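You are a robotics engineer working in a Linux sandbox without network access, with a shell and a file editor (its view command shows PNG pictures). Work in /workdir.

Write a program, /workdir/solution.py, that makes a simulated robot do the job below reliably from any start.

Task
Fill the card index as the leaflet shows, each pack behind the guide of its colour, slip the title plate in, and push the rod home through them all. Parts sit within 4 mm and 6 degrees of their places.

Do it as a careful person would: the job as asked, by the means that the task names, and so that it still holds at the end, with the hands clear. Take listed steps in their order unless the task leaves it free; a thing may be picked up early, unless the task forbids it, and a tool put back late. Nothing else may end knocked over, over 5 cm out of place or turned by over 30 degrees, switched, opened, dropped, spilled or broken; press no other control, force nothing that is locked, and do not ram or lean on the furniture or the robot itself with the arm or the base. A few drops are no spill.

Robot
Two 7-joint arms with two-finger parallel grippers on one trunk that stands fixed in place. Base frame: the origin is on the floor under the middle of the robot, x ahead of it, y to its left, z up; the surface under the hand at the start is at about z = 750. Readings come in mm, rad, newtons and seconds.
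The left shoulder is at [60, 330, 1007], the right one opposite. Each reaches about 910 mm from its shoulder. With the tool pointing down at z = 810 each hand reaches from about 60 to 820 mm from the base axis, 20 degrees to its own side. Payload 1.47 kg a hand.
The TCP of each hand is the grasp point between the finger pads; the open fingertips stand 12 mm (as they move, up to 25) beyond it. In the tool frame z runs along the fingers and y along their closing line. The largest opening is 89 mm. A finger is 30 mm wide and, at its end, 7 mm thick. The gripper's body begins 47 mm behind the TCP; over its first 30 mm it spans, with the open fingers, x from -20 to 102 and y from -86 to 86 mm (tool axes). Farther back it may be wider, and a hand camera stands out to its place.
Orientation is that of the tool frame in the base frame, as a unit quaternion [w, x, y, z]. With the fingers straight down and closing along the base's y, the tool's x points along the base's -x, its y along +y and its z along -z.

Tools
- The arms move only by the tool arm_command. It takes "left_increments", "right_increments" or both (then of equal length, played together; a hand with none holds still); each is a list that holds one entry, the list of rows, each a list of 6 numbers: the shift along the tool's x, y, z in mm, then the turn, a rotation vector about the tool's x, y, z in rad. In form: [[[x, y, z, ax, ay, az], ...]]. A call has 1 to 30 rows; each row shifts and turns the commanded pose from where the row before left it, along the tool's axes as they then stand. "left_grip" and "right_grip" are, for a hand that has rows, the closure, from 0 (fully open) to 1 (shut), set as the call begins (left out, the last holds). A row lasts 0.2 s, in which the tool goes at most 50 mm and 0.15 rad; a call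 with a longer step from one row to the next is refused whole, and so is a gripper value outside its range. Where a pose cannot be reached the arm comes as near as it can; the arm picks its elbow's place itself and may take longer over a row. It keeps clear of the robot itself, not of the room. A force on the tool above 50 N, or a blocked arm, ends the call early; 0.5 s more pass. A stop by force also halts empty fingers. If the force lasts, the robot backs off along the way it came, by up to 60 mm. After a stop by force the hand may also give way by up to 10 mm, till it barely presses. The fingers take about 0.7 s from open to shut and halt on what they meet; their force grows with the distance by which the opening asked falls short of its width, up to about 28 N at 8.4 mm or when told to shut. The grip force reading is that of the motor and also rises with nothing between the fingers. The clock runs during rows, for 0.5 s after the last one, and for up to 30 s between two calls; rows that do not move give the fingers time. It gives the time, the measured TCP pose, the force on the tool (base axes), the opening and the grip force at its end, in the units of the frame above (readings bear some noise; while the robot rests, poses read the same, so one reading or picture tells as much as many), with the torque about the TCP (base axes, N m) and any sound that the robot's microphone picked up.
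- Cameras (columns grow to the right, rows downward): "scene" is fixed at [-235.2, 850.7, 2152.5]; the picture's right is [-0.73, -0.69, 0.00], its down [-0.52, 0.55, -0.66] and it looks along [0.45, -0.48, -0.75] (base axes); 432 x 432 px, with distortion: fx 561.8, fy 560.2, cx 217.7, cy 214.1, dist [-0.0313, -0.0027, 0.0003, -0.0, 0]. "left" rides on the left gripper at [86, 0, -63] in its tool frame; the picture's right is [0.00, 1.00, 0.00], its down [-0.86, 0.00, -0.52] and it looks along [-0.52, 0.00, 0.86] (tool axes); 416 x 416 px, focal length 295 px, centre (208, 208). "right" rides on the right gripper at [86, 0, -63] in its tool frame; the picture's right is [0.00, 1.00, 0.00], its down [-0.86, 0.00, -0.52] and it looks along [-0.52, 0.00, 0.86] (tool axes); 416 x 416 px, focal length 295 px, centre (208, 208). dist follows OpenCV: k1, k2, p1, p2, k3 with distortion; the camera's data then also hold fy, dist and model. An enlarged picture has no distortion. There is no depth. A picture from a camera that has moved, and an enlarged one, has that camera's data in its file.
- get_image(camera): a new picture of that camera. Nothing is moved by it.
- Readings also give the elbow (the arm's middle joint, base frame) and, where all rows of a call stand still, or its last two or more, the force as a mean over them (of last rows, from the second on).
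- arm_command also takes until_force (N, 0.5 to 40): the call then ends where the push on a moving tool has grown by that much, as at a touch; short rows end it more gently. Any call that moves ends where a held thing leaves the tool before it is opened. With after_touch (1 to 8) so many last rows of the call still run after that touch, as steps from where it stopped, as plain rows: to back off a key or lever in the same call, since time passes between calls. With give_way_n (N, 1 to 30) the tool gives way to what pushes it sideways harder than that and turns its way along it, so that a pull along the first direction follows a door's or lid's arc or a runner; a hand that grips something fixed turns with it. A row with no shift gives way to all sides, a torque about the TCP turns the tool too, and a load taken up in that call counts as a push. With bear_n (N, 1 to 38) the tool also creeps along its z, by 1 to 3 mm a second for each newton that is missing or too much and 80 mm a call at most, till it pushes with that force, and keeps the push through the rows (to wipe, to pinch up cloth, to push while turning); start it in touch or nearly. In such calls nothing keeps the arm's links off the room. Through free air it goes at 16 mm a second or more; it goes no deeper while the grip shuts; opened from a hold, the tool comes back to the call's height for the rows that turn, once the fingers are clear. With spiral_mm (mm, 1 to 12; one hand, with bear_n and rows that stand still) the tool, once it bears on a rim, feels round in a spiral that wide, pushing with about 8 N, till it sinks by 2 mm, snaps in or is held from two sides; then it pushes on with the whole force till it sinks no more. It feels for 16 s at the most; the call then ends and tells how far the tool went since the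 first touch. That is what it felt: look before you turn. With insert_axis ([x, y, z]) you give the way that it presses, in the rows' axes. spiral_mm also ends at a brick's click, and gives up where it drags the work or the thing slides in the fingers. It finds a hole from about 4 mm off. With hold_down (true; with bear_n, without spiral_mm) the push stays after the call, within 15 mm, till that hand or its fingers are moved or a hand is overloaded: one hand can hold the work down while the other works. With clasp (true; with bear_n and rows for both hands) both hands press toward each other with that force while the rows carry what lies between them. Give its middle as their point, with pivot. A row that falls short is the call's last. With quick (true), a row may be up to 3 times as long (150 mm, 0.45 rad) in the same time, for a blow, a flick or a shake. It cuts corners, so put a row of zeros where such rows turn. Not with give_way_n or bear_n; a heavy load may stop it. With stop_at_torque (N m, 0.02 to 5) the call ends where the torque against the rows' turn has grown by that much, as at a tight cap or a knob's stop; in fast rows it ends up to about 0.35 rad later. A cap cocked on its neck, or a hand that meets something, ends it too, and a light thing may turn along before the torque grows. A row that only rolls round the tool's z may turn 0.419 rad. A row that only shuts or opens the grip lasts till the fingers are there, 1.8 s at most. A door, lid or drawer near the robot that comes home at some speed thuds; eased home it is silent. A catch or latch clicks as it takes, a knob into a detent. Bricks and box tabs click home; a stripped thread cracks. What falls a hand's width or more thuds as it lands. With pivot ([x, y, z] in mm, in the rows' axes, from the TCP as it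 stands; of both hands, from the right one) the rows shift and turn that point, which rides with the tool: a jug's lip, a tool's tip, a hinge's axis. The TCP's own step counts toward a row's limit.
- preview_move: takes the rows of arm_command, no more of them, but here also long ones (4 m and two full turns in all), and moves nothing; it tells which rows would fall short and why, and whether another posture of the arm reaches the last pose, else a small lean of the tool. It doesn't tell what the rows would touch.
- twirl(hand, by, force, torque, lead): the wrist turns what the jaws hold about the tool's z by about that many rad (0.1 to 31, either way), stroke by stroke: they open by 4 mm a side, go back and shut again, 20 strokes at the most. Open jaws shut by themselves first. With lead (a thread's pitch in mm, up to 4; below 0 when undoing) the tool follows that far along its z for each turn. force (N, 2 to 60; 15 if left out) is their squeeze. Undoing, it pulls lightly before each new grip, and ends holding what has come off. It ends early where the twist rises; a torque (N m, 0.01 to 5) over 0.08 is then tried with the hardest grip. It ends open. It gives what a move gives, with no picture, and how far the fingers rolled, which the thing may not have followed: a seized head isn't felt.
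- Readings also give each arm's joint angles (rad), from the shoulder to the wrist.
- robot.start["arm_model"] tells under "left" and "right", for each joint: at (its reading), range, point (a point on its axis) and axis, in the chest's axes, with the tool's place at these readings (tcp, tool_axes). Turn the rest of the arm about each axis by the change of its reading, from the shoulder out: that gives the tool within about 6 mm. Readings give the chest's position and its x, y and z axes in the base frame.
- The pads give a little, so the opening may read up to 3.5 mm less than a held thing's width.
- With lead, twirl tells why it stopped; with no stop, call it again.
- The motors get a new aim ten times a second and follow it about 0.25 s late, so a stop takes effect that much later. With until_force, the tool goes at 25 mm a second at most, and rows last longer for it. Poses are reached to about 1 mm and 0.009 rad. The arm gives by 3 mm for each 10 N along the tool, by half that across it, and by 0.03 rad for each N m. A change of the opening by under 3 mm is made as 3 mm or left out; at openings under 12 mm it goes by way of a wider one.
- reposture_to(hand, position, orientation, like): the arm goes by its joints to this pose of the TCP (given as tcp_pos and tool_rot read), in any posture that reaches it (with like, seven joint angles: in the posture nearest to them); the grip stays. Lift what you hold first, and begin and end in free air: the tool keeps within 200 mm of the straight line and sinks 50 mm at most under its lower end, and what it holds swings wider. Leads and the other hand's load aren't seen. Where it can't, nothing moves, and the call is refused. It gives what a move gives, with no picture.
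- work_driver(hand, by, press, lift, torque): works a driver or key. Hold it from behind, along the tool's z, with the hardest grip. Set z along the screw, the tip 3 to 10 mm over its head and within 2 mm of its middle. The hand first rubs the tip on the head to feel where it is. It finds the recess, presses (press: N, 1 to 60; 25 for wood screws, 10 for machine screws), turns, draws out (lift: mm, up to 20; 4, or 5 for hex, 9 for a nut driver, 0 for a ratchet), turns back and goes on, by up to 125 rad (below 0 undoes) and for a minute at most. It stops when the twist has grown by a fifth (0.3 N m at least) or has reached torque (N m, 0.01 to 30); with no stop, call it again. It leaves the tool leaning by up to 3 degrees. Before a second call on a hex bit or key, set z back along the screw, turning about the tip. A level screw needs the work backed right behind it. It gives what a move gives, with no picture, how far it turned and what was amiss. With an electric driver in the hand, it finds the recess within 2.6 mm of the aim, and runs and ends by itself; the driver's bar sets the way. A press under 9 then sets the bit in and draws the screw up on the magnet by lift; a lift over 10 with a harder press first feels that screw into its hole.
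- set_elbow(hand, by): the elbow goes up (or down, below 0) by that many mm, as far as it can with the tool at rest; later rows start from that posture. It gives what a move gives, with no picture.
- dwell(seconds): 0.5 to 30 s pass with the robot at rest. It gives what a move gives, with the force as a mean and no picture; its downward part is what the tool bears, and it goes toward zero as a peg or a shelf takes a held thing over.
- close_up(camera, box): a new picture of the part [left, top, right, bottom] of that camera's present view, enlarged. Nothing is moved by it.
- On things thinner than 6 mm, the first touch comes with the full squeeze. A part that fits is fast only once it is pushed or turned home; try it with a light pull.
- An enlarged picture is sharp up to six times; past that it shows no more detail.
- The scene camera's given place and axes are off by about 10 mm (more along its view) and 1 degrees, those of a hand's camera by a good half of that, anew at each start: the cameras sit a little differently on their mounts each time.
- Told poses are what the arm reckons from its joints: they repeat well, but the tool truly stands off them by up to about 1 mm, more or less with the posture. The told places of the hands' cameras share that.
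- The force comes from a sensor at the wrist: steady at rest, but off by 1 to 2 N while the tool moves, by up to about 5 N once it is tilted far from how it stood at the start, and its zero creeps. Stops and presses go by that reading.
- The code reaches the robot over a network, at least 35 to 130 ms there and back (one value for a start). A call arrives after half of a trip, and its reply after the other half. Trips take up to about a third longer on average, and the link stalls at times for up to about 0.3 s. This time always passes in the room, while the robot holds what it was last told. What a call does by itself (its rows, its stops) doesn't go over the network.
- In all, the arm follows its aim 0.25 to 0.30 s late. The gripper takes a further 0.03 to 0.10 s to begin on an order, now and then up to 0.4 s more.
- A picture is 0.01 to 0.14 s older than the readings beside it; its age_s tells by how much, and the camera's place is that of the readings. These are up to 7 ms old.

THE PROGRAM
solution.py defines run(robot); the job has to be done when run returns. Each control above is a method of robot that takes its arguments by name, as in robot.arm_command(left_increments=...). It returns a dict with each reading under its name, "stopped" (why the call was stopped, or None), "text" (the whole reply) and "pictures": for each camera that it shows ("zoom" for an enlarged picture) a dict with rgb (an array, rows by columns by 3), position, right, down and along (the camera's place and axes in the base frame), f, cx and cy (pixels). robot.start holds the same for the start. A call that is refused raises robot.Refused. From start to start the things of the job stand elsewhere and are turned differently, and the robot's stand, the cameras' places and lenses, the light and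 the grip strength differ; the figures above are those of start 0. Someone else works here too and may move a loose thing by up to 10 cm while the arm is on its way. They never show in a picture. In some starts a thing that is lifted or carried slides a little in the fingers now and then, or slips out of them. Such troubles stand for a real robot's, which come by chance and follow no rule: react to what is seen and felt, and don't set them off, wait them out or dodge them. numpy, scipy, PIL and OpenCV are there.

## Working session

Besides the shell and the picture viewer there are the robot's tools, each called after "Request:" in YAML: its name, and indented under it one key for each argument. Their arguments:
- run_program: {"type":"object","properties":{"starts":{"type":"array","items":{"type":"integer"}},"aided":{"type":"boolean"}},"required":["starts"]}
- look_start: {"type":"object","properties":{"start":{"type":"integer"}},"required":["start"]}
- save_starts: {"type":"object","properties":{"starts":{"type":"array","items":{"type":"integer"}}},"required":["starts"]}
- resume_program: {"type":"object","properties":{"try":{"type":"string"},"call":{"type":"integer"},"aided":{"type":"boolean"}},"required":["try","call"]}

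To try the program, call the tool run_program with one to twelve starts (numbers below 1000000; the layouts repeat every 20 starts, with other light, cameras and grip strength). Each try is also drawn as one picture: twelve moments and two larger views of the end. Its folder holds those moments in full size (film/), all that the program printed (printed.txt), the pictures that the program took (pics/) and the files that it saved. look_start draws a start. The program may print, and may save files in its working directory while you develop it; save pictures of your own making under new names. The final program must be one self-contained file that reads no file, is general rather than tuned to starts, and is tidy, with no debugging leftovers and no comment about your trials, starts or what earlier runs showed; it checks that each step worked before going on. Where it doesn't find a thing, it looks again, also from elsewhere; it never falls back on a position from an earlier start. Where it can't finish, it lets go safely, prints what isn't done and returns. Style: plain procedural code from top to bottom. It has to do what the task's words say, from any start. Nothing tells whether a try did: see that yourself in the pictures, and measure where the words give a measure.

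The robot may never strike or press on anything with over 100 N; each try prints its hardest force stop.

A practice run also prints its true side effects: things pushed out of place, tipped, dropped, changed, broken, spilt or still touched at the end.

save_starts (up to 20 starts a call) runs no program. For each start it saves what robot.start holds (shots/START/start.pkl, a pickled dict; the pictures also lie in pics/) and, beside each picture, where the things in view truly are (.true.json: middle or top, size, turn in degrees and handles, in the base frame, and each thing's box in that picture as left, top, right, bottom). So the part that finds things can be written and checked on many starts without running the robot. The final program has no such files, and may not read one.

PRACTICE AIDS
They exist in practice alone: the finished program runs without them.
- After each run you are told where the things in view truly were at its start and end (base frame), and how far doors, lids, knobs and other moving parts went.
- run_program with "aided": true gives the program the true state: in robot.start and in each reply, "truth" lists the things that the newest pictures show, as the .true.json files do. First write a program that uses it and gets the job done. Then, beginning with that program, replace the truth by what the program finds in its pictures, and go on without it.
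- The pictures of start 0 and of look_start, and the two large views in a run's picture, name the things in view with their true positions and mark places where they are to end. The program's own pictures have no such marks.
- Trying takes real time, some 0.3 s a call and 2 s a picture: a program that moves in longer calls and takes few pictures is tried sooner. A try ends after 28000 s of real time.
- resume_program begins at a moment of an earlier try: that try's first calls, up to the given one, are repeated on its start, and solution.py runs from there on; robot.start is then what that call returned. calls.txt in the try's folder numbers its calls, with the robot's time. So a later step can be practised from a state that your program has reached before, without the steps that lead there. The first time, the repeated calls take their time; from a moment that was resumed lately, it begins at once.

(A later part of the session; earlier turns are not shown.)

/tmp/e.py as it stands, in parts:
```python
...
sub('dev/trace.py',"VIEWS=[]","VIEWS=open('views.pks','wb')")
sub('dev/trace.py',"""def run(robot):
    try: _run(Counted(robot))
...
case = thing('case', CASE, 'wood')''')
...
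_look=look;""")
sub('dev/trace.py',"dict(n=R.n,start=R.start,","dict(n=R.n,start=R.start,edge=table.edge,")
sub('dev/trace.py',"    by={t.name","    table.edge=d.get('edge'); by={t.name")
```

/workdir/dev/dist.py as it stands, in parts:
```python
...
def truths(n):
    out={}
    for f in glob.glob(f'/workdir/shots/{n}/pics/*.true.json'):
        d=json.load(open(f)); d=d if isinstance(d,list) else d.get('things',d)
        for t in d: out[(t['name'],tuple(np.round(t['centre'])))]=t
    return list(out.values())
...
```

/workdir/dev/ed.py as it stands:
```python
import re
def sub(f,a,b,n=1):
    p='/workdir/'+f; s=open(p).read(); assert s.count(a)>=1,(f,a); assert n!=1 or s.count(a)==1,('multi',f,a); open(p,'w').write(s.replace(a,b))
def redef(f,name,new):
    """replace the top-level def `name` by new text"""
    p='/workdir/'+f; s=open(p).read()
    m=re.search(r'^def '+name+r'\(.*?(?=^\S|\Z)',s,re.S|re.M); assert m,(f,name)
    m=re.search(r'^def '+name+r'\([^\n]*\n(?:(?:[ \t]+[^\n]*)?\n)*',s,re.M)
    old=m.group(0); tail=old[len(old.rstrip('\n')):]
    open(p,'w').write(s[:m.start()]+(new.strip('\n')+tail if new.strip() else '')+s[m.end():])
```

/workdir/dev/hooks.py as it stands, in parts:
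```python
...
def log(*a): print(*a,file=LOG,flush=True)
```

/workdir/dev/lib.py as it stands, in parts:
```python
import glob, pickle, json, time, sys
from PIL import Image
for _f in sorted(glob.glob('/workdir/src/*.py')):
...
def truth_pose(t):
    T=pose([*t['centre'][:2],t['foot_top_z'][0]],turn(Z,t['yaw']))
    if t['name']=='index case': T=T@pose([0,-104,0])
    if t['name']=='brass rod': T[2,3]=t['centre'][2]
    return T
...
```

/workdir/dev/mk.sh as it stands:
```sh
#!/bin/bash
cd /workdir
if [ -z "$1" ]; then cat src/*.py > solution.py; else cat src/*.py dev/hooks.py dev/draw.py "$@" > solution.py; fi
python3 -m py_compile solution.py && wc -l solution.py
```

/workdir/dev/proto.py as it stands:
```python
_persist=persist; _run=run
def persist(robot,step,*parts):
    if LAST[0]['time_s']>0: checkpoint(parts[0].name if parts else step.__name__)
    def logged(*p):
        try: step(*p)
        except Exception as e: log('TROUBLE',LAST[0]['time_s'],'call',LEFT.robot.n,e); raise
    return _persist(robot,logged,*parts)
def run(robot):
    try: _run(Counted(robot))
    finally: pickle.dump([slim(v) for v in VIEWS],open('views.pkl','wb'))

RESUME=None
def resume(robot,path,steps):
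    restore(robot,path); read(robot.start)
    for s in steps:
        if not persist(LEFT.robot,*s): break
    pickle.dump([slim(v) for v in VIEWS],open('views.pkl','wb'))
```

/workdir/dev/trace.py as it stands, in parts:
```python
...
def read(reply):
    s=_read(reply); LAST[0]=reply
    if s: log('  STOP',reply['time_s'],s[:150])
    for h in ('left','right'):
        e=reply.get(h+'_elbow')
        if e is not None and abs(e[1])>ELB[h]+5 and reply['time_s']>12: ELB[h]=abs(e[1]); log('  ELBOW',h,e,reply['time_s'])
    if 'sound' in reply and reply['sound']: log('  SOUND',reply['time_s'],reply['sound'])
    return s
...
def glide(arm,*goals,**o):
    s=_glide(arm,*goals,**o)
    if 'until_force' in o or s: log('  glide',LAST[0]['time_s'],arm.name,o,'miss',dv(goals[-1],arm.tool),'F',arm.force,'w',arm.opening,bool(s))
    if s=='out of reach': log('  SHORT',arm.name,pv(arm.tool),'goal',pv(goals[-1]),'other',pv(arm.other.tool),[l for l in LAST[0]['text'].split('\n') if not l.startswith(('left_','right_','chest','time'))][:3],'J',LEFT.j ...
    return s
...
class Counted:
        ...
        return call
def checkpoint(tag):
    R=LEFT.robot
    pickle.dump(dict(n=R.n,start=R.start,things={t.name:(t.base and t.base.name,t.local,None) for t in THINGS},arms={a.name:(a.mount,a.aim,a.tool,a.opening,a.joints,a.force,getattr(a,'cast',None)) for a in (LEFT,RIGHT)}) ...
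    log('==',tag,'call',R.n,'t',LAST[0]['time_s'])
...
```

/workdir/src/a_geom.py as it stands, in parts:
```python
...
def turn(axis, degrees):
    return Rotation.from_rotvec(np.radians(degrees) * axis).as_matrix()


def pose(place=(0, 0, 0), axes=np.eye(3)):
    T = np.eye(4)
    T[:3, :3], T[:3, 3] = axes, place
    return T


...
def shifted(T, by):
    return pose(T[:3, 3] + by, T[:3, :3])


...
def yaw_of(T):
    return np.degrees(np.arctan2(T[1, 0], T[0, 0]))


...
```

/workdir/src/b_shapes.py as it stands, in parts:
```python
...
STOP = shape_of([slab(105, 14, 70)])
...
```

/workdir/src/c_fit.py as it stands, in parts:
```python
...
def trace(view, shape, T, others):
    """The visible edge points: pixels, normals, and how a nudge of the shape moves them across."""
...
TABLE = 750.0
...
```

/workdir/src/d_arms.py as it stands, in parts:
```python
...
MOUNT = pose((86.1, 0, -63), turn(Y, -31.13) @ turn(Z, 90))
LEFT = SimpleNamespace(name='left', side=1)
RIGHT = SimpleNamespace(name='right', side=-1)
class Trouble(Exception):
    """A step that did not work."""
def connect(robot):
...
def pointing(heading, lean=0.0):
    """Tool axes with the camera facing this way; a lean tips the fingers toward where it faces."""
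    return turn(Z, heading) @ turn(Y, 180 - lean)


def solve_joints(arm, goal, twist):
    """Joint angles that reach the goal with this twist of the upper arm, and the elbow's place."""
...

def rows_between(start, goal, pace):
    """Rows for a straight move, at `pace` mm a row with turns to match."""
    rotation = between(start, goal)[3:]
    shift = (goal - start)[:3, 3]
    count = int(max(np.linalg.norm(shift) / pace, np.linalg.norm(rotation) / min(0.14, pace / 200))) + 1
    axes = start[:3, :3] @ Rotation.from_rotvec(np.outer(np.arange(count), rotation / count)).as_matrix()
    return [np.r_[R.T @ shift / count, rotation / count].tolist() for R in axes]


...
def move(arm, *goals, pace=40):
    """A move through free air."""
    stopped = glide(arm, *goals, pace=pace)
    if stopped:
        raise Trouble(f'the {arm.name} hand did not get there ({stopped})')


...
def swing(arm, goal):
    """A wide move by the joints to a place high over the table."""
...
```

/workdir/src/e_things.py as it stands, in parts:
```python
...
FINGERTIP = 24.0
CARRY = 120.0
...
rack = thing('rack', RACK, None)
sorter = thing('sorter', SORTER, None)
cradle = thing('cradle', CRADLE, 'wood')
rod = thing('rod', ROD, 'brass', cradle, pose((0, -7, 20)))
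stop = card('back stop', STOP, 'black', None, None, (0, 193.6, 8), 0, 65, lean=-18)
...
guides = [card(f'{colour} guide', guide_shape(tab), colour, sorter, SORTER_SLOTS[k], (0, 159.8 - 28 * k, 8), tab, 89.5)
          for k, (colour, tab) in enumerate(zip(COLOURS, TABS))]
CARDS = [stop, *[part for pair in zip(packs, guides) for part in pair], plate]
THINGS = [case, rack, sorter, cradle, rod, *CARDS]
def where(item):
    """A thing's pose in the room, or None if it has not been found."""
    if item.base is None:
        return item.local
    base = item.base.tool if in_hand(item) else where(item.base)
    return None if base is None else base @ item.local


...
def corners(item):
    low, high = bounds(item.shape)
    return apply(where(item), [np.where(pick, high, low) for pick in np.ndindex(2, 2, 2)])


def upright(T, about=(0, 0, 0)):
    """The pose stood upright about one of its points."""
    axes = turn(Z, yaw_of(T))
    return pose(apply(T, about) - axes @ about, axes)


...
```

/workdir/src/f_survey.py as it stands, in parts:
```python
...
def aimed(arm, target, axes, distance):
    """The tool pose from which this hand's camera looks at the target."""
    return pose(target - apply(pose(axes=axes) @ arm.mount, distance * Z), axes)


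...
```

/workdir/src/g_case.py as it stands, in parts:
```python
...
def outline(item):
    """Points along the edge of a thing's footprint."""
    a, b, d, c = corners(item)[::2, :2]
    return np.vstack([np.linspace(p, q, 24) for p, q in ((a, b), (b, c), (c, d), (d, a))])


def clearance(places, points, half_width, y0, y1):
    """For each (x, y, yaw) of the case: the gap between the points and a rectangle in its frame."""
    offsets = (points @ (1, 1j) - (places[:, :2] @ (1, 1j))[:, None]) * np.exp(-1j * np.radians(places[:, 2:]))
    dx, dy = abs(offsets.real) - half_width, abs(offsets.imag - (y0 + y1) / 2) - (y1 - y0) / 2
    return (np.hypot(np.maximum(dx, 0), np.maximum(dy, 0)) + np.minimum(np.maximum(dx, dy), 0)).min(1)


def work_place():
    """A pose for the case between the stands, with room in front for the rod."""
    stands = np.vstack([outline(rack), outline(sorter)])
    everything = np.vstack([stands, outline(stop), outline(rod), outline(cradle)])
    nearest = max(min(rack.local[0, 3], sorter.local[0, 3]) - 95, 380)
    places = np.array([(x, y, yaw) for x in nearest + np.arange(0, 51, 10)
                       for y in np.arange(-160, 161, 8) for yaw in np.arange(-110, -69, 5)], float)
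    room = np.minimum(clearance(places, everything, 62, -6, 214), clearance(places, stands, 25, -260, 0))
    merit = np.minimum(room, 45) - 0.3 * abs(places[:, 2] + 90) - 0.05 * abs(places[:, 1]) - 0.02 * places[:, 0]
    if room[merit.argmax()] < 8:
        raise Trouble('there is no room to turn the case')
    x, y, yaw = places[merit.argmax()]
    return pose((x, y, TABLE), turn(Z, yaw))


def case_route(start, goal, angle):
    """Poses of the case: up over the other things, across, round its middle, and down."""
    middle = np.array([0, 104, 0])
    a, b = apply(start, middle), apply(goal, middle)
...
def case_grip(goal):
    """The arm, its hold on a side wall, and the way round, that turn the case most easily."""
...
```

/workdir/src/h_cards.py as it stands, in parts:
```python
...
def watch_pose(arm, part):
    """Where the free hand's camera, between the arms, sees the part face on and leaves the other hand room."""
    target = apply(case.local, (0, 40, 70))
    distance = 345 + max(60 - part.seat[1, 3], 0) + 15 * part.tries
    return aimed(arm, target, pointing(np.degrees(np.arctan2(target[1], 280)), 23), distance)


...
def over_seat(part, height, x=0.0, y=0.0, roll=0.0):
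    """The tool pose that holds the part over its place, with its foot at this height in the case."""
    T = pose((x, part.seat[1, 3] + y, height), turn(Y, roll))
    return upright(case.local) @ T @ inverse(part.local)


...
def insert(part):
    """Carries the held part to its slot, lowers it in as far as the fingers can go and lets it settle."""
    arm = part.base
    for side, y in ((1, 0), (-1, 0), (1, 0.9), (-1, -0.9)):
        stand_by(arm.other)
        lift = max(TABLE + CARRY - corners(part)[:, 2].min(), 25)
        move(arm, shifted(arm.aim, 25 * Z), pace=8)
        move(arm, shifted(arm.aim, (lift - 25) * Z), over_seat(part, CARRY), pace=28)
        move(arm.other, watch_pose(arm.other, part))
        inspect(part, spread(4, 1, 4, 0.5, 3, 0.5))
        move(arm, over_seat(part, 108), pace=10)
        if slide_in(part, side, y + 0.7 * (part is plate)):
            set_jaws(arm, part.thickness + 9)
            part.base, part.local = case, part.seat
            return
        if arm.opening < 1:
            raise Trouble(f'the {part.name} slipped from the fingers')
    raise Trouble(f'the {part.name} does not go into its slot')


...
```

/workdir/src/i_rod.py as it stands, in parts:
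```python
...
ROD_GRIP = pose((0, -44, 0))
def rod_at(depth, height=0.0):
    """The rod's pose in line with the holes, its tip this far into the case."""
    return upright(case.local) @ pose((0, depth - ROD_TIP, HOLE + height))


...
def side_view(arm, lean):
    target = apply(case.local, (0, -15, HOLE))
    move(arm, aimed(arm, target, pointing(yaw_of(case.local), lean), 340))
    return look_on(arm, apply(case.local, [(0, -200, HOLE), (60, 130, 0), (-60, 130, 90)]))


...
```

```bash
cd /workdir && tail -5 dev/trace.py; echo ---; cat dev/proto.py | cat -A | head -12
```

```text
    d=pickle.load(open(path,'rb')); connect(Counted(robot,d['start'],d['n']))
    by={t.name:t for t in THINGS+[LEFT,RIGHT]}
    for k,(b,l,g) in d['things'].items(): by[k].base,by[k].local=by.get(b),l
    for k,v in d['arms'].items():
        a=by[k]; a.mount,a.aim,a.tool,a.opening,a.joints,a.force,a.cast=v
---
_persist=persist; _run=run$
def persist(robot,step,*parts):$
    if LAST[0]['time_s']>0: checkpoint(parts[0].name if parts else step.__name__)$
    def logged(*p):$
        try: step(*p)$
        except Exception as e: log('TROUBLE',LAST[0]['time_s'],'call',LEFT.robot.n,e); raise$
    return _persist(robot,logged,*parts)$
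def run(robot):$
    try: _run(Counted(robot))$
    finally: pickle.dump([slim(v) for v in VIEWS],open('views.pkl','wb'))$
$
RESUME=None$
```

```bash
cd /workdir && python3 - <<'E'
s=open('/tmp/e.py').read().split('\n')
s=[s[0]]+s[3:]
s='\n'.join(s).replace("""sub('dev/trace.py',\"\"\"def run(robot):""","""sub('dev/proto.py',\"\"\"def run(robot):""")
s=s.replace("""sub('dev/trace.py',"dict(n=R.n""","""#""").replace("""sub('dev/trace.py',"    by={t.name""","#")
exec(s)
t=open('dev/trace.py').read()
t=t[:t.index('def checkpoint')]+'''def _named(): return {t.name:t for t in THINGS+[LEFT,RIGHT]}
class _P(pickle.Pickler):
    def persistent_id(s,o): return o.name if any(o is t for t in _named().values()) else ('MOUNT' if o is MOUNT else None)
class _U(pickle.Unpickler):
    def persistent_load(s,k): return MOUNT if k=='MOUNT' else _named()[k]
def checkpoint(tag):
    R=LEFT.robot
    if R.n<45 or not glob.glob('start.pkl'): pickle.dump(R.start,open('start.pkl','wb'))
    keep=lambda t:{k:v for k,v in vars(t).items() if k not in ('shape','robot','grips','seat','lowest','paint')}
    _P(open(f'cp{R.n}.pkl','wb')).dump(dict(n=R.n,table=vars(table),all={k:keep(t) for k,t in _named().items()}))
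    log('==',tag,'call',R.n,'t',LAST[0]['time_s'])
def restore(robot,path):
    d=_U(open(path,'rb')).load(); connect(Counted(robot,pickle.load(open(path.rsplit('/',1)[0]+'/start.pkl','rb')),d['n']))
    vars(table).update(d['table'])
    for k,v in d['all'].items(): vars(_named()[k]).update(v)
'''
open('dev/trace.py','w').write('import glob\n'+t)
E
cat > dev/t17.py <<'E'
exec(open('/workdir/dev/lib.py').read())
sys.path.insert(0,'/workdir/dev'); from dist import truths
EDGE=dict(zip(range(20),[380,380,330,280,280,280,230,380,230,230,380,380,430,430,330,330,330,430,330,330]))
def load_layout(n):
    R=SimpleNamespace(start=pickle.load(open(f'/workdir/shots/{n}/start.pkl','rb'))); connect(R)
    TR=[t for k in (n,n+1000,n+1020) for t in truths(k)]
    named=lambda s:sorted([truth_pose(t) for t in TR if t['name']==s],key=lambda T:T[1,3])
    case.local=named('index case')[0]; stop.local=named('back stop')[0]; cradle.local=named('brass rod')[0]@pose((0,7,-20))
    rack.local=named('index pack')[0]@pose((0,90,-8)); sorter.local=named('title plate')[0]@pose((0,-96,-8)); table.edge=EDGE[n]
if __name__=='__main__':
  for n in range(20):
    load_layout(n); s=f'{n:2d} cal '
    target=(case.local@pose((0,107,40)))[:3,3]
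    for arm in (RIGHT,LEFT):
        for heading in 180-30*arm.side+np.array([-105,-35,35,105]):
            s+=str(next((k for k,t in enumerate((20,32,44)) if in_reach(arm,aimed(arm,target,turn(Y,-t)@pointing(heading),310))),'-'))
        s+=' '
    try:
        goal=work_place(); s+=' goal %.0f %4.0f %4.0f'%(goal[0,3]-table.edge,goal[1,3],yaw_of(goal))
        arm,grip,angle=case_grip(goal); s+=f' {arm.name[0]} {angle:4.0f} swing {in_reach(arm,shifted(case.local@grip,200*Z))*1}'
    except Trouble as e: s+=str(e)
    case.local=goal
    T=where(stop); k=next((k for k,g in enumerate(stop.grips) if in_reach(LEFT,T@g,shifted(T@g,(20,0,140)))),None); s+=f' stop {k}'
    bad=[]
    for part in CARDS:
        arm=LEFT if where(part)[1,3]>case.local[1,3] else RIGHT
        g=part.grips[k or 0] if part is stop else part.grips[0]; part.tries=0
        if not in_reach(arm,where(part)@g,shifted(where(part)@g,(20,0,140))): bad.append(part.name+' fetch')
        if not in_reach(arm,case.local@part.seat@g,shifted(case.local@part.seat@g,120*Z)): bad.append(part.name+' seat')
        if not in_reach(arm.other,watch_pose(arm.other,part)): bad.append(part.name[:8]+' watch')
    T=where(rod); t=next((t for t in (0,10,20,30) if in_reach(RIGHT,shifted(T@ROD_GRIP@pose(axes=turn(Y,-t)@pointing(90))@pose((7-FINGERTIP)*Z),25*X))),None)
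    g=ROD_GRIP@pose(axes=turn(Y,-t)@pointing(90))@pose((7-FINGERTIP)*Z)
    s+=f' rod {t} {in_reach(RIGHT,shifted(T@g,190*Z))*1}{in_reach(RIGHT,rod_at(-25)@g,rod_at(128)@g)*1}'
    print(s,bad)
E
python3 dev/t17.py
```

```text
 0 cal 0000 0000  goal 90    0  -90 l  166 swing 1 stop 0 rod 0 11 []
 1 cal 0000 0000  goal 90    0  -90 r   77 swing 1 stop 0 rod 0 11 []
 2 cal 0000 0000  goal 90   32  -90 l  153 swing 1 stop 0 rod 10 11 []
 3 cal 0000 0000  goal 100   -8  -90 r -167 swing 1 stop 0 rod 0 11 []
 4 cal 0000 0000  goal 100    0  -90 l  168 swing 1 stop 0 rod 0 11 []
 5 cal 0000 0000  goal 100  -24  -90 l  108 swing 1 stop 0 rod 0 11 []
 6 cal 0000 0000  goal 150    0  -90 l  146 swing 1 stop 0 rod 0 11 []
 7 cal 0000 0000  goal 90   96  -90 l  163 swing 1 stop 1 rod 0 11 ['orange guide seat']
 8 cal 0000 0000  goal 150    8  -90 r -146 swing 1 stop 0 rod 0 11 []
 9 cal 0000 0000  goal 150   16  -90 l  112 swing 1 stop 0 rod 0 11 []
10 cal 0000 0000  goal 90    0  -90 r    2 swing 1 stop 0 rod 0 11 []
11 cal 0000 0000  goal 90   80  -90 l  -56 swing 1 stop 0 rod 10 11 []
12 cal 0000 0000  goal 90    0  -90 l   -1 swing 1 stop 1 rod 10 11 ['orange pack seat', 'orange guide fetch', 'orange guide seat']
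13 cal 0010 0000  goal 90    0  -90 l  -36 swing 1 stop 0 rod 20 11 ['orange pack seat']
14 cal 0000 0000  goal 90    0  -90 l  136 swing 1 stop 0 rod 0 11 []
15 cal 0000 0000  goal 90   48  -90 l -149 swing 1 stop 0 rod 0 11 []
16 cal 0000 0000  goal 90    0  -90 l  -86 swing 1 stop 0 rod 0 11 []
17 cal 0110 0000  goal 90   64  -90 l -178 swing 1 stop 0 rod 10 11 ['orange guide seat', 'green guide seat']
18 cal 0000 0000  goal 90    0  -90 l -176 swing 1 stop 0 rod 0 11 []
19 cal 0000 0000  goal 90    0  -90 r    7 swing 1 stop 0 rod 0 11 []
```

```bash
cd /workdir && cat > /tmp/t.py <<'E'
__name__='x'; exec(open('/workdir/dev/t17.py').read())
load_layout(12); print(RIGHT.range)
part=guides[0]; g=part.grips[0]
for h in (0,60,100,140):
    T=shifted(where(part)@g,(20,0,h)); print(T[:3,3],[solve_joints(RIGHT,T,t) for t in (0,.3)])
for arm in (LEFT,RIGHT):
  for z in (860,920,980,1020):
    out=[]
    for y in (-400,-200,-100,0,100):
        x=500
        while in_reach(arm,pose((x,-y*arm.side,z),pointing(90))): x+=10
        out.append(x-10)
    print(arm.name,z,out)
E
python3 /tmp/t.py
```

```text
[[-3.05  3.05]
 [-2.02  2.06]
 [-3.05  3.05]
 [-0.05  3.16]
 [-3.05  3.05]
 [-1.66  3.11]
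 [-3.05  3.05]]
[ 738.35 -390.15  865.  ] [(array([-0.09,  0.86,  0.  ,  1.06, -0.  ,  1.22, -0.51]), array([ 315.76, -352.73, 1157.6 ])), (array([-0.26,  0.88,  0.3 ,  1.06, -0.24,  1.23, -0.4 ]), array([ 313.9 , -380.25, 1154.05]))]
[ 738.35 -390.15  925.  ] [(array([-0.09,  0.84,  0.  ,  0.92, -0.  ,  1.37, -0.51]), array([ 312.9 , -352.48, 1162.4 ])), (array([-0.24,  0.86,  0.3 ,  0.92, -0.23,  1.39, -0.41]), array([ 311.74, -374.61, 1159.49]))]
[ 738.35 -390.15  965.  ] [(array([-0.09,  0.87,  0.  ,  0.76, -0.  ,  1.51, -0.51]), array([ 317.17, -352.86, 1155.17])), (array([-0.21,  0.89,  0.3 ,  0.75, -0.23,  1.52, -0.43]), array([ 316.65, -369.19, 1152.63]))]
[ 738.35 -390.15 1005.  ] [(None, None), (None, None)]
left 860 [770, 760, 730, 690, 630]
left 920 [760, 750, 720, 680, 610]
left 980 [740, 730, 700, 660, 590]
left 1020 [720, 710, 690, 640, 570]
right 860 [770, 760, 730, 690, 630]
right 920 [760, 750, 720, 680, 610]
right 980 [740, 730, 700, 660, 590]
right 1020 [720, 710, 690, 640, 570]
```

```bash
cd /workdir && cat > /tmp/e.py <<'E'
exec(open('/workdir/dev/ed.py').read())
redef('src/g_case.py','work_place','''
def work_place():
    """A pose for the case between the stands, in reach of both hands, with room in front for the rod."""
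    stands = np.vstack([outline(rack), outline(sorter)])
    everything = np.vstack([stands, outline(stop), outline(rod), outline(cradle)])
    wanted = max(table.edge + 90, 380)
    places = np.array(list(product(np.arange(max(table.edge + 10, 380), wanted + 31, 10),
                                   np.arange(-160, 161, 8), np.arange(-110, -69, 5))), float)
    room = np.minimum(clearance(places, everything, 62, -6, 214), clearance(places, stands, 25, -260, 0))
    merit = np.minimum(room, 45) - abs(places - (wanted, 0, -90)) @ (0.2, 0.05, 0.3)
    for arm, rearmost in ((LEFT, 170j), (RIGHT, 37 + 162j)):
        hand = places[:, :2] @ (1, 1j) + np.exp(1j * np.radians(places[:, 2])) * rearmost
        merit -= 2 * np.maximum(abs(hand - arm.points[0, :2] @ (1, 1j)) - 670, 0)
    if room[merit.argmax()] < 8:
        raise Trouble('there is no room to turn the case')
    x, y, yaw = places[merit.argmax()]
    return pose((x, y, TABLE), turn(Z, yaw))
''')
sub('src/d_arms.py','''def rows_between(''','''def drawn_in(arm, goal, outward=X):
    """The goal, or if it is at the end of the arm's reach, a place a little short of it."""
    for back in range(0, 100, 20):
        if in_reach(arm, shifted(goal, (15 - back) * outward)):
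            break
    return shifted(goal, -back * outward)


def rows_between(''')
sub('src/h_cards.py','''    grip = next((grip for grip in part.grips if in_reach(arm, T @ grip, shifted(T @ grip, (20, 0, 140)))), None)''','''    grip = next((grip for grip in part.grips if in_reach(arm, shifted(T @ grip, (10, 0, 50)))), None)''')
sub('src/h_cards.py','''    swing(arm, shifted(T @ grip, 140 * Z))''','''    swing(arm, drawn_in(arm, shifted(T @ grip, 140 * Z)))''')
sub('src/h_cards.py','''        move(arm, shifted(upright(T, pinch) @ grip, height * Z))''','''        move(arm, drawn_in(arm, shifted(upright(T, pinch) @ grip, height * Z), T[:3, 0]))''')
sub('src/h_cards.py','''        lift = max(TABLE + CARRY - corners(part)[:, 2].min(), 25)
        move(arm, shifted(arm.aim, 25 * Z), pace=8)
        move(arm, shifted(arm.aim, (lift - 25) * Z), over_seat(part, CARRY), pace=28)
''','''        move(arm, shifted(arm.aim, 25 * Z), pace=8)
        lifted = shifted(arm.aim, max(TABLE + CARRY - corners(part)[:, 2].min(), 0) * Z)
        move(arm, drawn_in(arm, lifted, where(part)[:3, 0]), over_seat(part, CARRY), pace=28)
''')
sub('dev/t17.py',"in_reach(LEFT,T@g,shifted(T@g,(20,0,140)))","in_reach(LEFT,shifted(T@g,(10,0,50)))")
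sub('dev/t17.py',"if not in_reach(arm,where(part)@g,shifted(where(part)@g,(20,0,140)))","if not in_reach(arm,shifted(where(part)@g,(10,0,50)),drawn_in(arm,shifted(where(part)@g,(0,0,140))))")
E
python3 /tmp/e.py && python3 dev/t17.py
```

```text
 0 cal 0000 0000  goal 90    0  -90 l  166 swing 1 stop 0 rod 0 11 []
 1 cal 0000 0000  goal 90    0  -90 r   77 swing 1 stop 0 rod 0 11 []
 2 cal 0000 0000  goal 90   32  -90 l  153 swing 1 stop 0 rod 10 11 []
 3 cal 0000 0000  goal 100   -8  -90 r -167 swing 1 stop 0 rod 0 11 []
 4 cal 0000 0000  goal 100    0  -90 l  168 swing 1 stop 0 rod 0 11 []
 5 cal 0000 0000  goal 100  -24  -90 l  108 swing 1 stop 0 rod 0 11 []
 6 cal 0000 0000  goal 150    0  -90 l  146 swing 1 stop 0 rod 0 11 []
 7 cal 0000 0000  goal 60   96  -90 l  163 swing 1 stop 0 rod 0 11 []
 8 cal 0000 0000  goal 150    8  -90 r -146 swing 1 stop 0 rod 0 11 []
 9 cal 0000 0000  goal 150   16  -90 l  112 swing 1 stop 0 rod 0 11 []
10 cal 0000 0000  goal 90    0  -90 r    2 swing 1 stop 0 rod 0 11 []
11 cal 0000 0000  goal 90   88 -100 l  -66 swing 1 stop 0 rod 10 11 []
12 cal 0000 0000  goal 50   16  -90 l   -1 swing 1 stop 1 rod 10 11 []
13 cal 0010 0000  goal 50   16  -90 l  -36 swing 1 stop 0 rod 20 11 []
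14 cal 0000 0000  goal 90    0  -90 l  136 swing 1 stop 0 rod 0 11 []
15 cal 0000 0000  goal 90   48  -90 l -149 swing 1 stop 0 rod 0 11 []
16 cal 0000 0000  goal 90    0  -90 l  -86 swing 1 stop 0 rod 0 11 []
17 cal 0110 0000  goal 50   16  -90 l -178 swing 1 stop 0 rod 10 11 []
18 cal 0000 0000  goal 90    0  -90 l -176 swing 1 stop 0 rod 0 11 []
19 cal 0000 0000  goal 90    0  -90 r    7 swing 1 stop 0 rod 0 11 []
```

```bash
cd /workdir && cat > /tmp/e.py <<'E'
exec(open('/workdir/dev/ed.py').read())
sub('src/i_rod.py',"    move(arm, aimed(arm, target, pointing(yaw_of(case.local), lean), 340))","    glide(arm, aimed(arm, target, pointing(yaw_of(case.local), lean), 340))")
E
python3 /tmp/e.py && dev/mk.sh dev/trace.py dev/proto.py && cat > dev/sum.sh <<'E'
#!/bin/bash
for r in /workdir/runs/$1_*; do echo "## $(basename $r) $(grep MEM $r/log.txt)"; awk '/^==/{s=$0} /STOP|SHORT|ELBOW|TROUBLE/{ if ($0 !~ /changed by as much/ || s !~ /thread_rod|turn_case/) print substr(s,4,12) ": " substr($0,1,'${2:-110}')}' $r/log.txt | grep -v 'TROUBLE.*did not get there (stopped'; done
E
chmod +x dev/sum.sh; rm -rf runs/02[34]_*/.link
```

```text
1291 solution.py
```

Request:
run_program:
  starts: [92,97,95,96,98,102,106,109]

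```text
start 92: the program ran to its end; ended at 367 s after 229 calls; force stops 0; side effects: none; picture: runs/027_start92/film.png
truly, at the start (base frame, mm): index case middle [634.0, -3.0, 794.0], turned -89.0 degrees; index pack middle [598.0, 350.0, 795.0], turned 8.0 degrees; tab guide middle [671.0, -377.0, 805.0], turned 24.0 degrees; index pack middle [614.0, 243.0, 795.0], turned 8.0 degrees; tab guide middle [632.0, -289.0, 805.0], turned 24.0 degrees; index pack middle [587.0, 421.0, 795.0], turned 8.0 degrees; tab guide middle [684.0, -406.0, 805.0], turned 24.0 degrees; index pack middle [609.0, 279.0, 795.0], turned 8.0 degrees; tab guide middle [619.0, -260.0, 805.0], turned 24.0 degrees; index pack middle [593.0, 386.0, 795.0], turned 8.0 degrees; tab guide middle [658.0, -347.0, 805.0], turned 24.0 degrees; index pack middle [603.0, 314.0, 795.0], turned 8.0 degrees; tab guide middle [645.0, -318.0, 805.0], turned 24.0 degrees; back stop middle [869.0, 300.0, 785.0], turned -18.0 degrees; title plate middle [606.0, -230.0, 778.0], turned 24.0 degrees; brass rod middle [780.0, -335.0, 770.0], turned 0.0 degrees
truly, at the end (base frame, mm): index case middle [586.0, 25.0, 794.0], turned -90.0 degrees; index pack middle [598.0, 350.0, 795.0], turned 8.0 degrees; tab guide middle [671.0, -377.0, 805.0], turned 24.0 degrees; index pack middle [614.0, 243.0, 795.0], turned 8.0 degrees; tab guide middle [632.0, -289.0, 805.0], turned 24.0 degrees; index pack middle [587.0, 421.0, 795.0], turned 8.0 degrees; index pack middle [609.0, 279.0, 795.0], turned 8.0 degrees; tab guide middle [619.0, -260.0, 805.0], turned 24.0 degrees; index pack middle [593.0, 386.0, 795.0], turned 8.0 degrees; tab guide middle [658.0, -347.0, 805.0],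 turned 24.0 degrees; index pack middle [656.0, 25.0, 795.0], turned -90.0 degrees; tab guide middle [645.0, -318.0, 805.0], turned 24.0 degrees; back stop middle [676.0, 25.0, 793.0], turned -90.0 degrees; title plate middle [606.0, -230.0, 778.0], turned 24.0 degrees; brass rod middle [780.0, -335.0, 770.0], turned 0.0 degrees; pack sorter middle [601.0, 332.0, 763.0], turned 8.0 degrees
Trouble: the orange pack slipped from the fingers
Trouble: the orange pack was not where it had stood
Trouble: the orange pack was not where it had stood
Trouble: the orange pack was not where it had stood
Trouble: the orange pack was not where it had stood
Not done: orange pack, orange guide, green pack, green guide, pink pack, pink guide, blue pack, blue guide, yellow pack, yellow guide, grey pack, grey guide, title plate, rod

start 97: the program ran to its end; ended at 966 s after 631 calls; force stops 0; side effects: none; picture: runs/027_start97/film.png
truly, at the start (base frame, mm): index case middle [699.0, 99.0, 794.0], turned 88.0 degrees; index pack middle [564.0, 379.0, 795.0], turned 7.0 degrees; tab guide middle [625.0, -312.0, 805.0], turned 1.0 degrees; index pack middle [577.0, 272.0, 795.0], turned 7.0 degrees; tab guide middle [624.0, -216.0, 805.0], turned 1.0 degrees; index pack middle [555.0, 451.0, 795.0], turned 7.0 degrees; tab guide middle [625.0, -344.0, 805.0], turned 1.0 degrees; index pack middle [573.0, 308.0, 795.0], turned 7.0 degrees; tab guide middle [623.0, -184.0, 805.0], turned 1.0 degrees; index pack middle [560.0, 415.0, 795.0], turned 7.0 degrees; tab guide middle [625.0, -280.0, 805.0], turned 1.0 degrees; index pack middle [569.0, 344.0, 795.0], turned 7.0 degrees; tab guide middle [624.0, -248.0, 805.0], turned 1.0 degrees; back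 stop middle [735.0, 352.0, 785.0], turned 34.0 degrees; title plate middle [623.0, -152.0, 778.0], turned 1.0 degrees; brass rod middle [778.0, -158.0, 770.0], turned 7.0 degrees
truly, at the end (base frame, mm): index case middle [584.0, 25.0, 794.0], turned -90.0 degrees; index pack middle [514.0, 25.0, 795.0], turned -90.0 degrees; tab guide middle [500.0, 27.0, 805.0], turned -90.0 degrees; index pack middle [542.0, 25.0, 795.0], turned -90.0 degrees; tab guide middle [528.0, 26.0, 805.0], turned -90.0 degrees; index pack middle [570.0, 26.0, 795.0], turned -90.0 degrees; tab guide middle [556.0, 26.0, 805.0], turned -90.0 degrees; index pack middle [599.0, 26.0, 795.0], turned -90.0 degrees; tab guide middle [584.0, 25.0, 805.0], turned -90.0 degrees; index pack middle [627.0, 25.0, 795.0], turned -90.0 degrees; tab guide middle [613.0, 26.0, 805.0], turned -90.0 degrees; index pack middle [654.0, 25.0, 795.0], turned -90.0 degrees; tab guide middle [641.0, 26.0, 805.0], turned -90.0 degrees; back stop middle [674.0, 25.0, 793.0], turned -90.0 degrees; title plate middle [478.0, 27.0, 819.0], turned -90.0 degrees; brass rod middle [576.0, 26.0, 769.0], turned -90.0 degrees
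The card index is filled.

start 95: the program ran to its end; ended at 988 s after 645 calls; force stops 0; side effects: none; picture: runs/027_start95/film.png
truly, at the start (base frame, mm): index case middle [589.0, 75.0, 794.0], turned 59.0 degrees; index pack middle [463.0, 397.0, 795.0], turned -21.0 degrees; tab guide middle [493.0, -255.0, 805.0], turned -21.0 degrees; index pack middle [425.0, 296.0, 795.0], turned -21.0 degrees; tab guide middle [527.0, -166.0, 805.0], turned -21.0 degrees; index pack middle [489.0, 465.0, 795.0], turned -21.0 degrees; tab guide middle [481.0, -285.0, 805.0], turned -21.0 degrees; index pack middle [438.0, 330.0, 795.0], turned -21.0 degrees; tab guide middle [539.0, -136.0, 805.0], turned -21.0 degrees; index pack middle [476.0, 431.0, 795.0], turned -21.0 degrees; tab guide middle [504.0, -226.0, 805.0], turned -21.0 degrees; index pack middle [450.0, 364.0, 795.0], turned -21.0 degrees; tab guide middle [516.0, -196.0, 805.0], turned -21.0 degrees; back stop middle [710.0, 279.0, 785.0], turned -16.0 degrees; title plate middle [550.0, -106.0, 778.0], turned -21.0 degrees; brass rod middle [676.0, -326.0, 770.0], turned 12.0 degrees
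truly, at the end (base frame, mm): index case middle [483.0, 47.0, 794.0], turned -90.0 degrees; index pack middle [414.0, 48.0, 795.0], turned -90.0 degrees; tab guide middle [400.0, 47.0, 805.0], turned -90.0 degrees; index pack middle [442.0, 47.0, 795.0], turned -90.0 degrees; tab guide middle [428.0, 47.0, 805.0], turned -90.0 degrees; index pack middle [470.0, 47.0, 795.0], turned -90.0 degrees; tab guide middle [456.0, 47.0, 805.0], turned -90.0 degrees; index pack middle [498.0, 47.0, 795.0], turned -90.0 degrees; tab guide middle [484.0, 47.0, 805.0], turned -91.0 degrees; index pack middle [526.0, 48.0, 795.0], turned -90.0 degrees; tab guide middle [512.0, 47.0, 805.0], turned -90.0 degrees; index pack middle [554.0, 47.0, 795.0], turned -90.0 degrees; tab guide middle [540.0, 47.0, 805.0], turned -90.0 degrees; back stop middle [574.0, 46.0, 793.0], turned -90.0 degrees; title plate middle [378.0, 48.0, 819.0], turned -91.0 degrees; brass rod middle [476.0, 48.0, 769.0], turned -90.0 degrees
The card index is filled.

start 96: the program ran to its end; ended at 991 s after 633 calls; force stops 0; side effects: none; picture: runs/027_start96/film.png
truly, at the start (base frame, mm): index case middle [522.0, 62.0, 794.0], turned -4.0 degrees; index pack middle [521.0, 416.0, 795.0], turned 4.0 degrees; tab guide middle [427.0, -314.0, 805.0], turned 4.0 degrees; index pack middle [529.0, 309.0, 795.0], turned 4.0 degrees; tab guide middle [420.0, -218.0, 805.0], turned 4.0 degrees; index pack middle [516.0, 488.0, 795.0], turned 4.0 degrees; tab guide middle [430.0, -346.0, 805.0], turned 4.0 degrees; index pack middle [526.0, 344.0, 795.0], turned 4.0 degrees; tab guide middle [418.0, -186.0, 805.0], turned 4.0 degrees; index pack middle [519.0, 452.0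, 795.0], turned 4.0 degrees; tab guide middle [425.0, -282.0, 805.0], turned 4.0 degrees; index pack middle [524.0, 380.0, 795.0], turned 4.0 degrees; tab guide middle [423.0, -250.0, 805.0], turned 4.0 degrees; back stop middle [697.0, 244.0, 785.0], turned -37.0 degrees; title plate middle [416.0, -154.0, 778.0], turned 4.0 degrees; brass rod middle [703.0, -324.0, 770.0], turned 16.0 degrees
truly, at the end (base frame, mm): index case middle [524.0, -1.0, 794.0], turned -90.0 degrees; index pack middle [454.0, 0.0, 795.0], turned -90.0 degrees; tab guide middle [441.0, 0.0, 805.0], turned -90.0 degrees; index pack middle [482.0, 0.0, 795.0], turned -91.0 degrees; tab guide middle [468.0, 0.0, 805.0], turned -90.0 degrees; index pack middle [510.0, -1.0, 795.0], turned -90.0 degrees; tab guide middle [496.0, 0.0, 805.0], turned -90.0 degrees; index pack middle [539.0, 0.0, 795.0], turned -90.0 degrees; tab guide middle [524.0, 0.0, 805.0], turned -90.0 degrees; index pack middle [567.0, 0.0, 795.0], turned -90.0 degrees; tab guide middle [553.0, -1.0, 805.0], turned -90.0 degrees; index pack middle [594.0, 0.0, 795.0], turned -90.0 degrees; tab guide middle [581.0, -1.0, 805.0], turned -90.0 degrees; back stop middle [614.0, 0.0, 793.0], turned -90.0 degrees; title plate middle [419.0, 0.0, 819.0], turned -90.0 degrees; brass rod middle [516.0, -1.0, 769.0], turned -90.0 degrees
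The card index is filled.

start 98: the program ran to its end; ended at 983 s after 644 calls; force stops 0; side effects: none; picture: runs/027_start98/film.png
truly, at the start (base frame, mm): index case middle [576.0, 142.0, 794.0], turned 86.0 degrees; index pack middle [450.0, 368.0, 795.0], turned 26.0 degrees; tab guide middle [417.0, -339.0, 805.0], turned 3.0 degrees; index pack middle [497.0, 271.0, 795.0], turned 26.0 degrees; tab guide middle [412.0, -243.0, 805.0], turned 3.0 degrees; index pack middle [418.0, 433.0, 795.0], turned 26.0 degrees; tab guide middle [419.0, -371.0, 805.0], turned 3.0 degrees; index pack middle [482.0, 303.0, 795.0], turned 26.0 degrees; tab guide middle [410.0, -211.0, 805.0], turned 3.0 degrees; index pack middle [434.0, 400.0, 795.0], turned 26.0 degrees; tab guide middle [415.0, -307.0, 805.0], turned 3.0 degrees; index pack middle [466.0, 336.0, 795.0], turned 26.0 degrees; tab guide middle [413.0, -275.0, 805.0], turned 3.0 degrees; back stop middle [791.0, 294.0, 785.0], turned 22.0 degrees; title plate middle [408.0, -179.0, 778.0], turned 3.0 degrees; brass rod middle [675.0, -183.0, 770.0], turned -17.0 degrees
truly, at the end (base frame, mm): index case middle [524.0, -2.0, 794.0], turned -90.0 degrees; index pack middle [454.0, -2.0, 795.0], turned -90.0 degrees; tab guide middle [440.0, -2.0, 805.0], turned -90.0 degrees; index pack middle [482.0, -2.0, 795.0], turned -89.0 degrees; tab guide middle [468.0, -1.0, 805.0], turned -90.0 degrees; index pack middle [511.0, -2.0, 795.0], turned -90.0 degrees; tab guide middle [496.0, -2.0, 805.0], turned -90.0 degrees; index pack middle [539.0, -1.0, 795.0], turned -90.0 degrees; tab guide middle [524.0, -1.0, 805.0], turned -90.0 degrees; index pack middle [567.0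, -1.0, 795.0], turned -90.0 degrees; tab guide middle [553.0, -2.0, 805.0], turned -90.0 degrees; index pack middle [594.0, -1.0, 795.0], turned -90.0 degrees; tab guide middle [581.0, -2.0, 805.0], turned -90.0 degrees; back stop middle [614.0, -1.0, 793.0], turned -89.0 degrees; title plate middle [419.0, -2.0, 819.0], turned -90.0 degrees; brass rod middle [516.0, -2.0, 769.0], turned -90.0 degrees
The card index is filled.

start 102: the program ran to its end; ended at 1011 s after 666 calls; force stops 0; side effects: none; picture: runs/027_start102/film.png
truly, at the start (base frame, mm): index case middle [568.0, 66.0, 794.0], turned 117.0 degrees; index pack middle [473.0, 331.0, 795.0], turned -26.0 degrees; tab guide middle [477.0, -264.0, 805.0], turned 10.0 degrees; index pack middle [424.0, 234.0, 795.0], turned -26.0 degrees; tab guide middle [461.0, -169.0, 805.0], turned 10.0 degrees; index pack middle [505.0, 395.0, 795.0], turned -26.0 degrees; tab guide middle [482.0, -295.0, 805.0], turned 10.0 degrees; index pack middle [440.0, 266.0, 795.0], turned -26.0 degrees; tab guide middle [456.0, -137.0, 805.0], turned 10.0 degrees; index pack middle [489.0, 363.0, 795.0], turned -26.0 degrees; tab guide middle [472.0, -232.0, 805.0], turned 10.0 degrees; index pack middle [457.0, 299.0, 795.0], turned -26.0 degrees; tab guide middle [466.0, -201.0, 805.0], turned 10.0 degrees; back stop middle [663.0, 343.0, 785.0], turned -29.0 degrees; title plate middle [450.0, -106.0, 778.0], turned 10.0 degrees; brass rod middle [750.0, -167.0, 770.0], turned 3.0 degrees
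truly, at the end (base frame, mm): index case middle [525.0, 31.0, 794.0], turned -91.0 degrees; index pack middle [455.0, 32.0, 795.0], turned -91.0 degrees; tab guide middle [441.0, 32.0, 805.0], turned -91.0 degrees; index pack middle [484.0, 32.0, 795.0], turned -91.0 degrees; tab guide middle [469.0, 32.0, 805.0], turned -91.0 degrees; index pack middle [511.0, 31.0, 795.0], turned -90.0 degrees; tab guide middle [498.0, 31.0, 805.0], turned -91.0 degrees; index pack middle [540.0, 31.0, 795.0], turned -91.0 degrees; tab guide middle [526.0, 31.0, 805.0], turned -91.0 degrees; index pack middle [568.0, 31.0, 795.0], turned -91.0 degrees; tab guide middle [554.0, 30.0, 805.0], turned -91.0 degrees; index pack middle [595.0, 31.0, 795.0], turned -90.0 degrees; tab guide middle [582.0, 31.0, 805.0], turned -91.0 degrees; back stop middle [616.0, 31.0, 793.0], turned -90.0 degrees; title plate middle [420.0, 32.0, 819.0], turned -90.0 degrees; brass rod middle [517.0, 32.0, 769.0], turned -90.0 degrees
The card index is filled.

start 106: the program ran to its end; ended at 1089 s after 719 calls; force stops 0; side effects: none; picture: runs/027_start106/film.png
truly, at the start (base frame, mm): index case middle [441.0, -33.0, 794.0], turned 124.0 degrees; index pack middle [329.0, 288.0, 795.0], turned 8.0 degrees; tab guide middle [366.0, -359.0, 805.0], turned -19.0 degrees; index pack middle [344.0, 181.0, 795.0], turned 8.0 degrees; tab guide middle [397.0, -268.0, 805.0], turned -19.0 degrees; index pack middle [318.0, 359.0, 795.0], turned 8.0 degrees; tab guide middle [355.0, -389.0, 805.0], turned -19.0 degrees; index pack middle [339.0, 217.0, 795.0], turned 8.0 degrees; tab guide middle [407.0, -238.0, 805.0], turned -19.0 degrees; index pack middle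 [324.0, 324.0, 795.0], turned 8.0 degrees; tab guide middle [376.0, -329.0, 805.0], turned -19.0 degrees; index pack middle [334.0, 252.0, 795.0], turned 8.0 degrees; tab guide middle [386.0, -299.0, 805.0], turned -19.0 degrees; back stop middle [520.0, 372.0, 785.0], turned -23.0 degrees; title plate middle [417.0, -208.0, 778.0], turned -19.0 degrees; brass rod middle [570.0, -279.0, 770.0], turned -16.0 degrees
truly, at the end (base frame, mm): index case middle [483.0, -2.0, 794.0], turned -88.0 degrees; index pack middle [413.0, -4.0, 795.0], turned -88.0 degrees; tab guide middle [399.0, -5.0, 805.0], turned -89.0 degrees; index pack middle [441.0, -4.0, 795.0], turned -89.0 degrees; tab guide middle [427.0, -4.0, 805.0], turned -89.0 degrees; index pack middle [469.0, -3.0, 795.0], turned -88.0 degrees; tab guide middle [455.0, -3.0, 805.0], turned -88.0 degrees; index pack middle [497.0, -1.0, 795.0], turned -88.0 degrees; tab guide middle [483.0, -1.0, 805.0], turned -88.0 degrees; index pack middle [525.0, -1.0, 795.0], turned -88.0 degrees; tab guide middle [511.0, -1.0, 805.0], turned -88.0 degrees; index pack middle [553.0, 0.0, 795.0], turned -88.0 degrees; tab guide middle [539.0, 0.0, 805.0], turned -88.0 degrees; back stop middle [573.0, 0.0, 793.0], turned -88.0 degrees; title plate middle [377.0, -5.0, 819.0], turned -88.0 degrees; brass rod middle [475.0, -2.0, 769.0], turned -89.0 degrees
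Trouble: the left hand did not get there (stopped in row 26 (left hand): the held thing left the tool; the commanded pose is now the measured one)
Trouble: the left hand did not get there (stopped in row 5 (left hand): the held thing left the tool; the commanded pose is now the measured one)
The card index is filled.

start 109: the program ran to its end; ended at 1024 s after 647 calls; force stops 0; side effects: none; picture: runs/027_start109/film.png
truly, at the start (base frame, mm): index case middle [506.0, 116.0, 794.0], turned 158.0 degrees; index pack middle [374.0, 408.0, 795.0], turned 18.0 degrees; tab guide middle [327.0, -278.0, 805.0], turned -28.0 degrees; index pack middle [407.0, 305.0, 795.0], turned 18.0 degrees; tab guide middle [372.0, -194.0, 805.0], turned -28.0 degrees; index pack middle [351.0, 476.0, 795.0], turned 18.0 degrees; tab guide middle [312.0, -307.0, 805.0], turned -28.0 degrees; index pack middle [396.0, 339.0, 795.0], turned 18.0 degrees; tab guide middle [387.0, -165.0, 805.0], turned -28.0 degrees; index pack middle [363.0, 442.0, 795.0], turned 18.0 degrees; tab guide middle [342.0, -250.0, 805.0], turned -28.0 degrees; index pack middle [385.0, 374.0, 795.0], turned 18.0 degrees; tab guide middle [357.0, -222.0, 805.0], turned -28.0 degrees; back stop middle [545.0, 275.0, 785.0], turned 1.0 degrees; title plate middle [402.0, -137.0, 778.0], turned -28.0 degrees; brass rod middle [598.0, -275.0, 770.0], turned 26.0 degrees
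truly, at the end (base frame, mm): index case middle [481.0, 16.0, 794.0], turned -90.0 degrees; index pack middle [411.0, 17.0, 795.0], turned -90.0 degrees; tab guide middle [397.0, 16.0, 805.0], turned -90.0 degrees; index pack middle [439.0, 16.0, 795.0], turned -90.0 degrees; tab guide middle [425.0, 16.0, 805.0], turned -90.0 degrees; index pack middle [467.0, 16.0, 795.0], turned -90.0 degrees; tab guide middle [453.0, 16.0, 805.0], turned -90.0 degrees; index pack middle [495.0, 17.0, 795.0], turned -90.0 degrees; tab guide middle [481.0, 16.0, 805.0], turned -90.0 degrees; index pack middle [523.0, 16.0, 795.0], turned -90.0 degrees; tab guide middle [509.0, 16.0, 805.0], turned -90.0 degrees; index pack middle [551.0, 16.0, 795.0], turned -90.0 degrees; tab guide middle [537.0, 16.0, 805.0], turned -90.0 degrees; back stop middle [570.0, 16.0, 793.0], turned -90.0 degrees; title plate middle [375.0, 16.0, 819.0], turned -90.0 degrees; brass rod middle [473.0, 15.0, 769.0], turned -90.0 degrees
The card index is filled.
```

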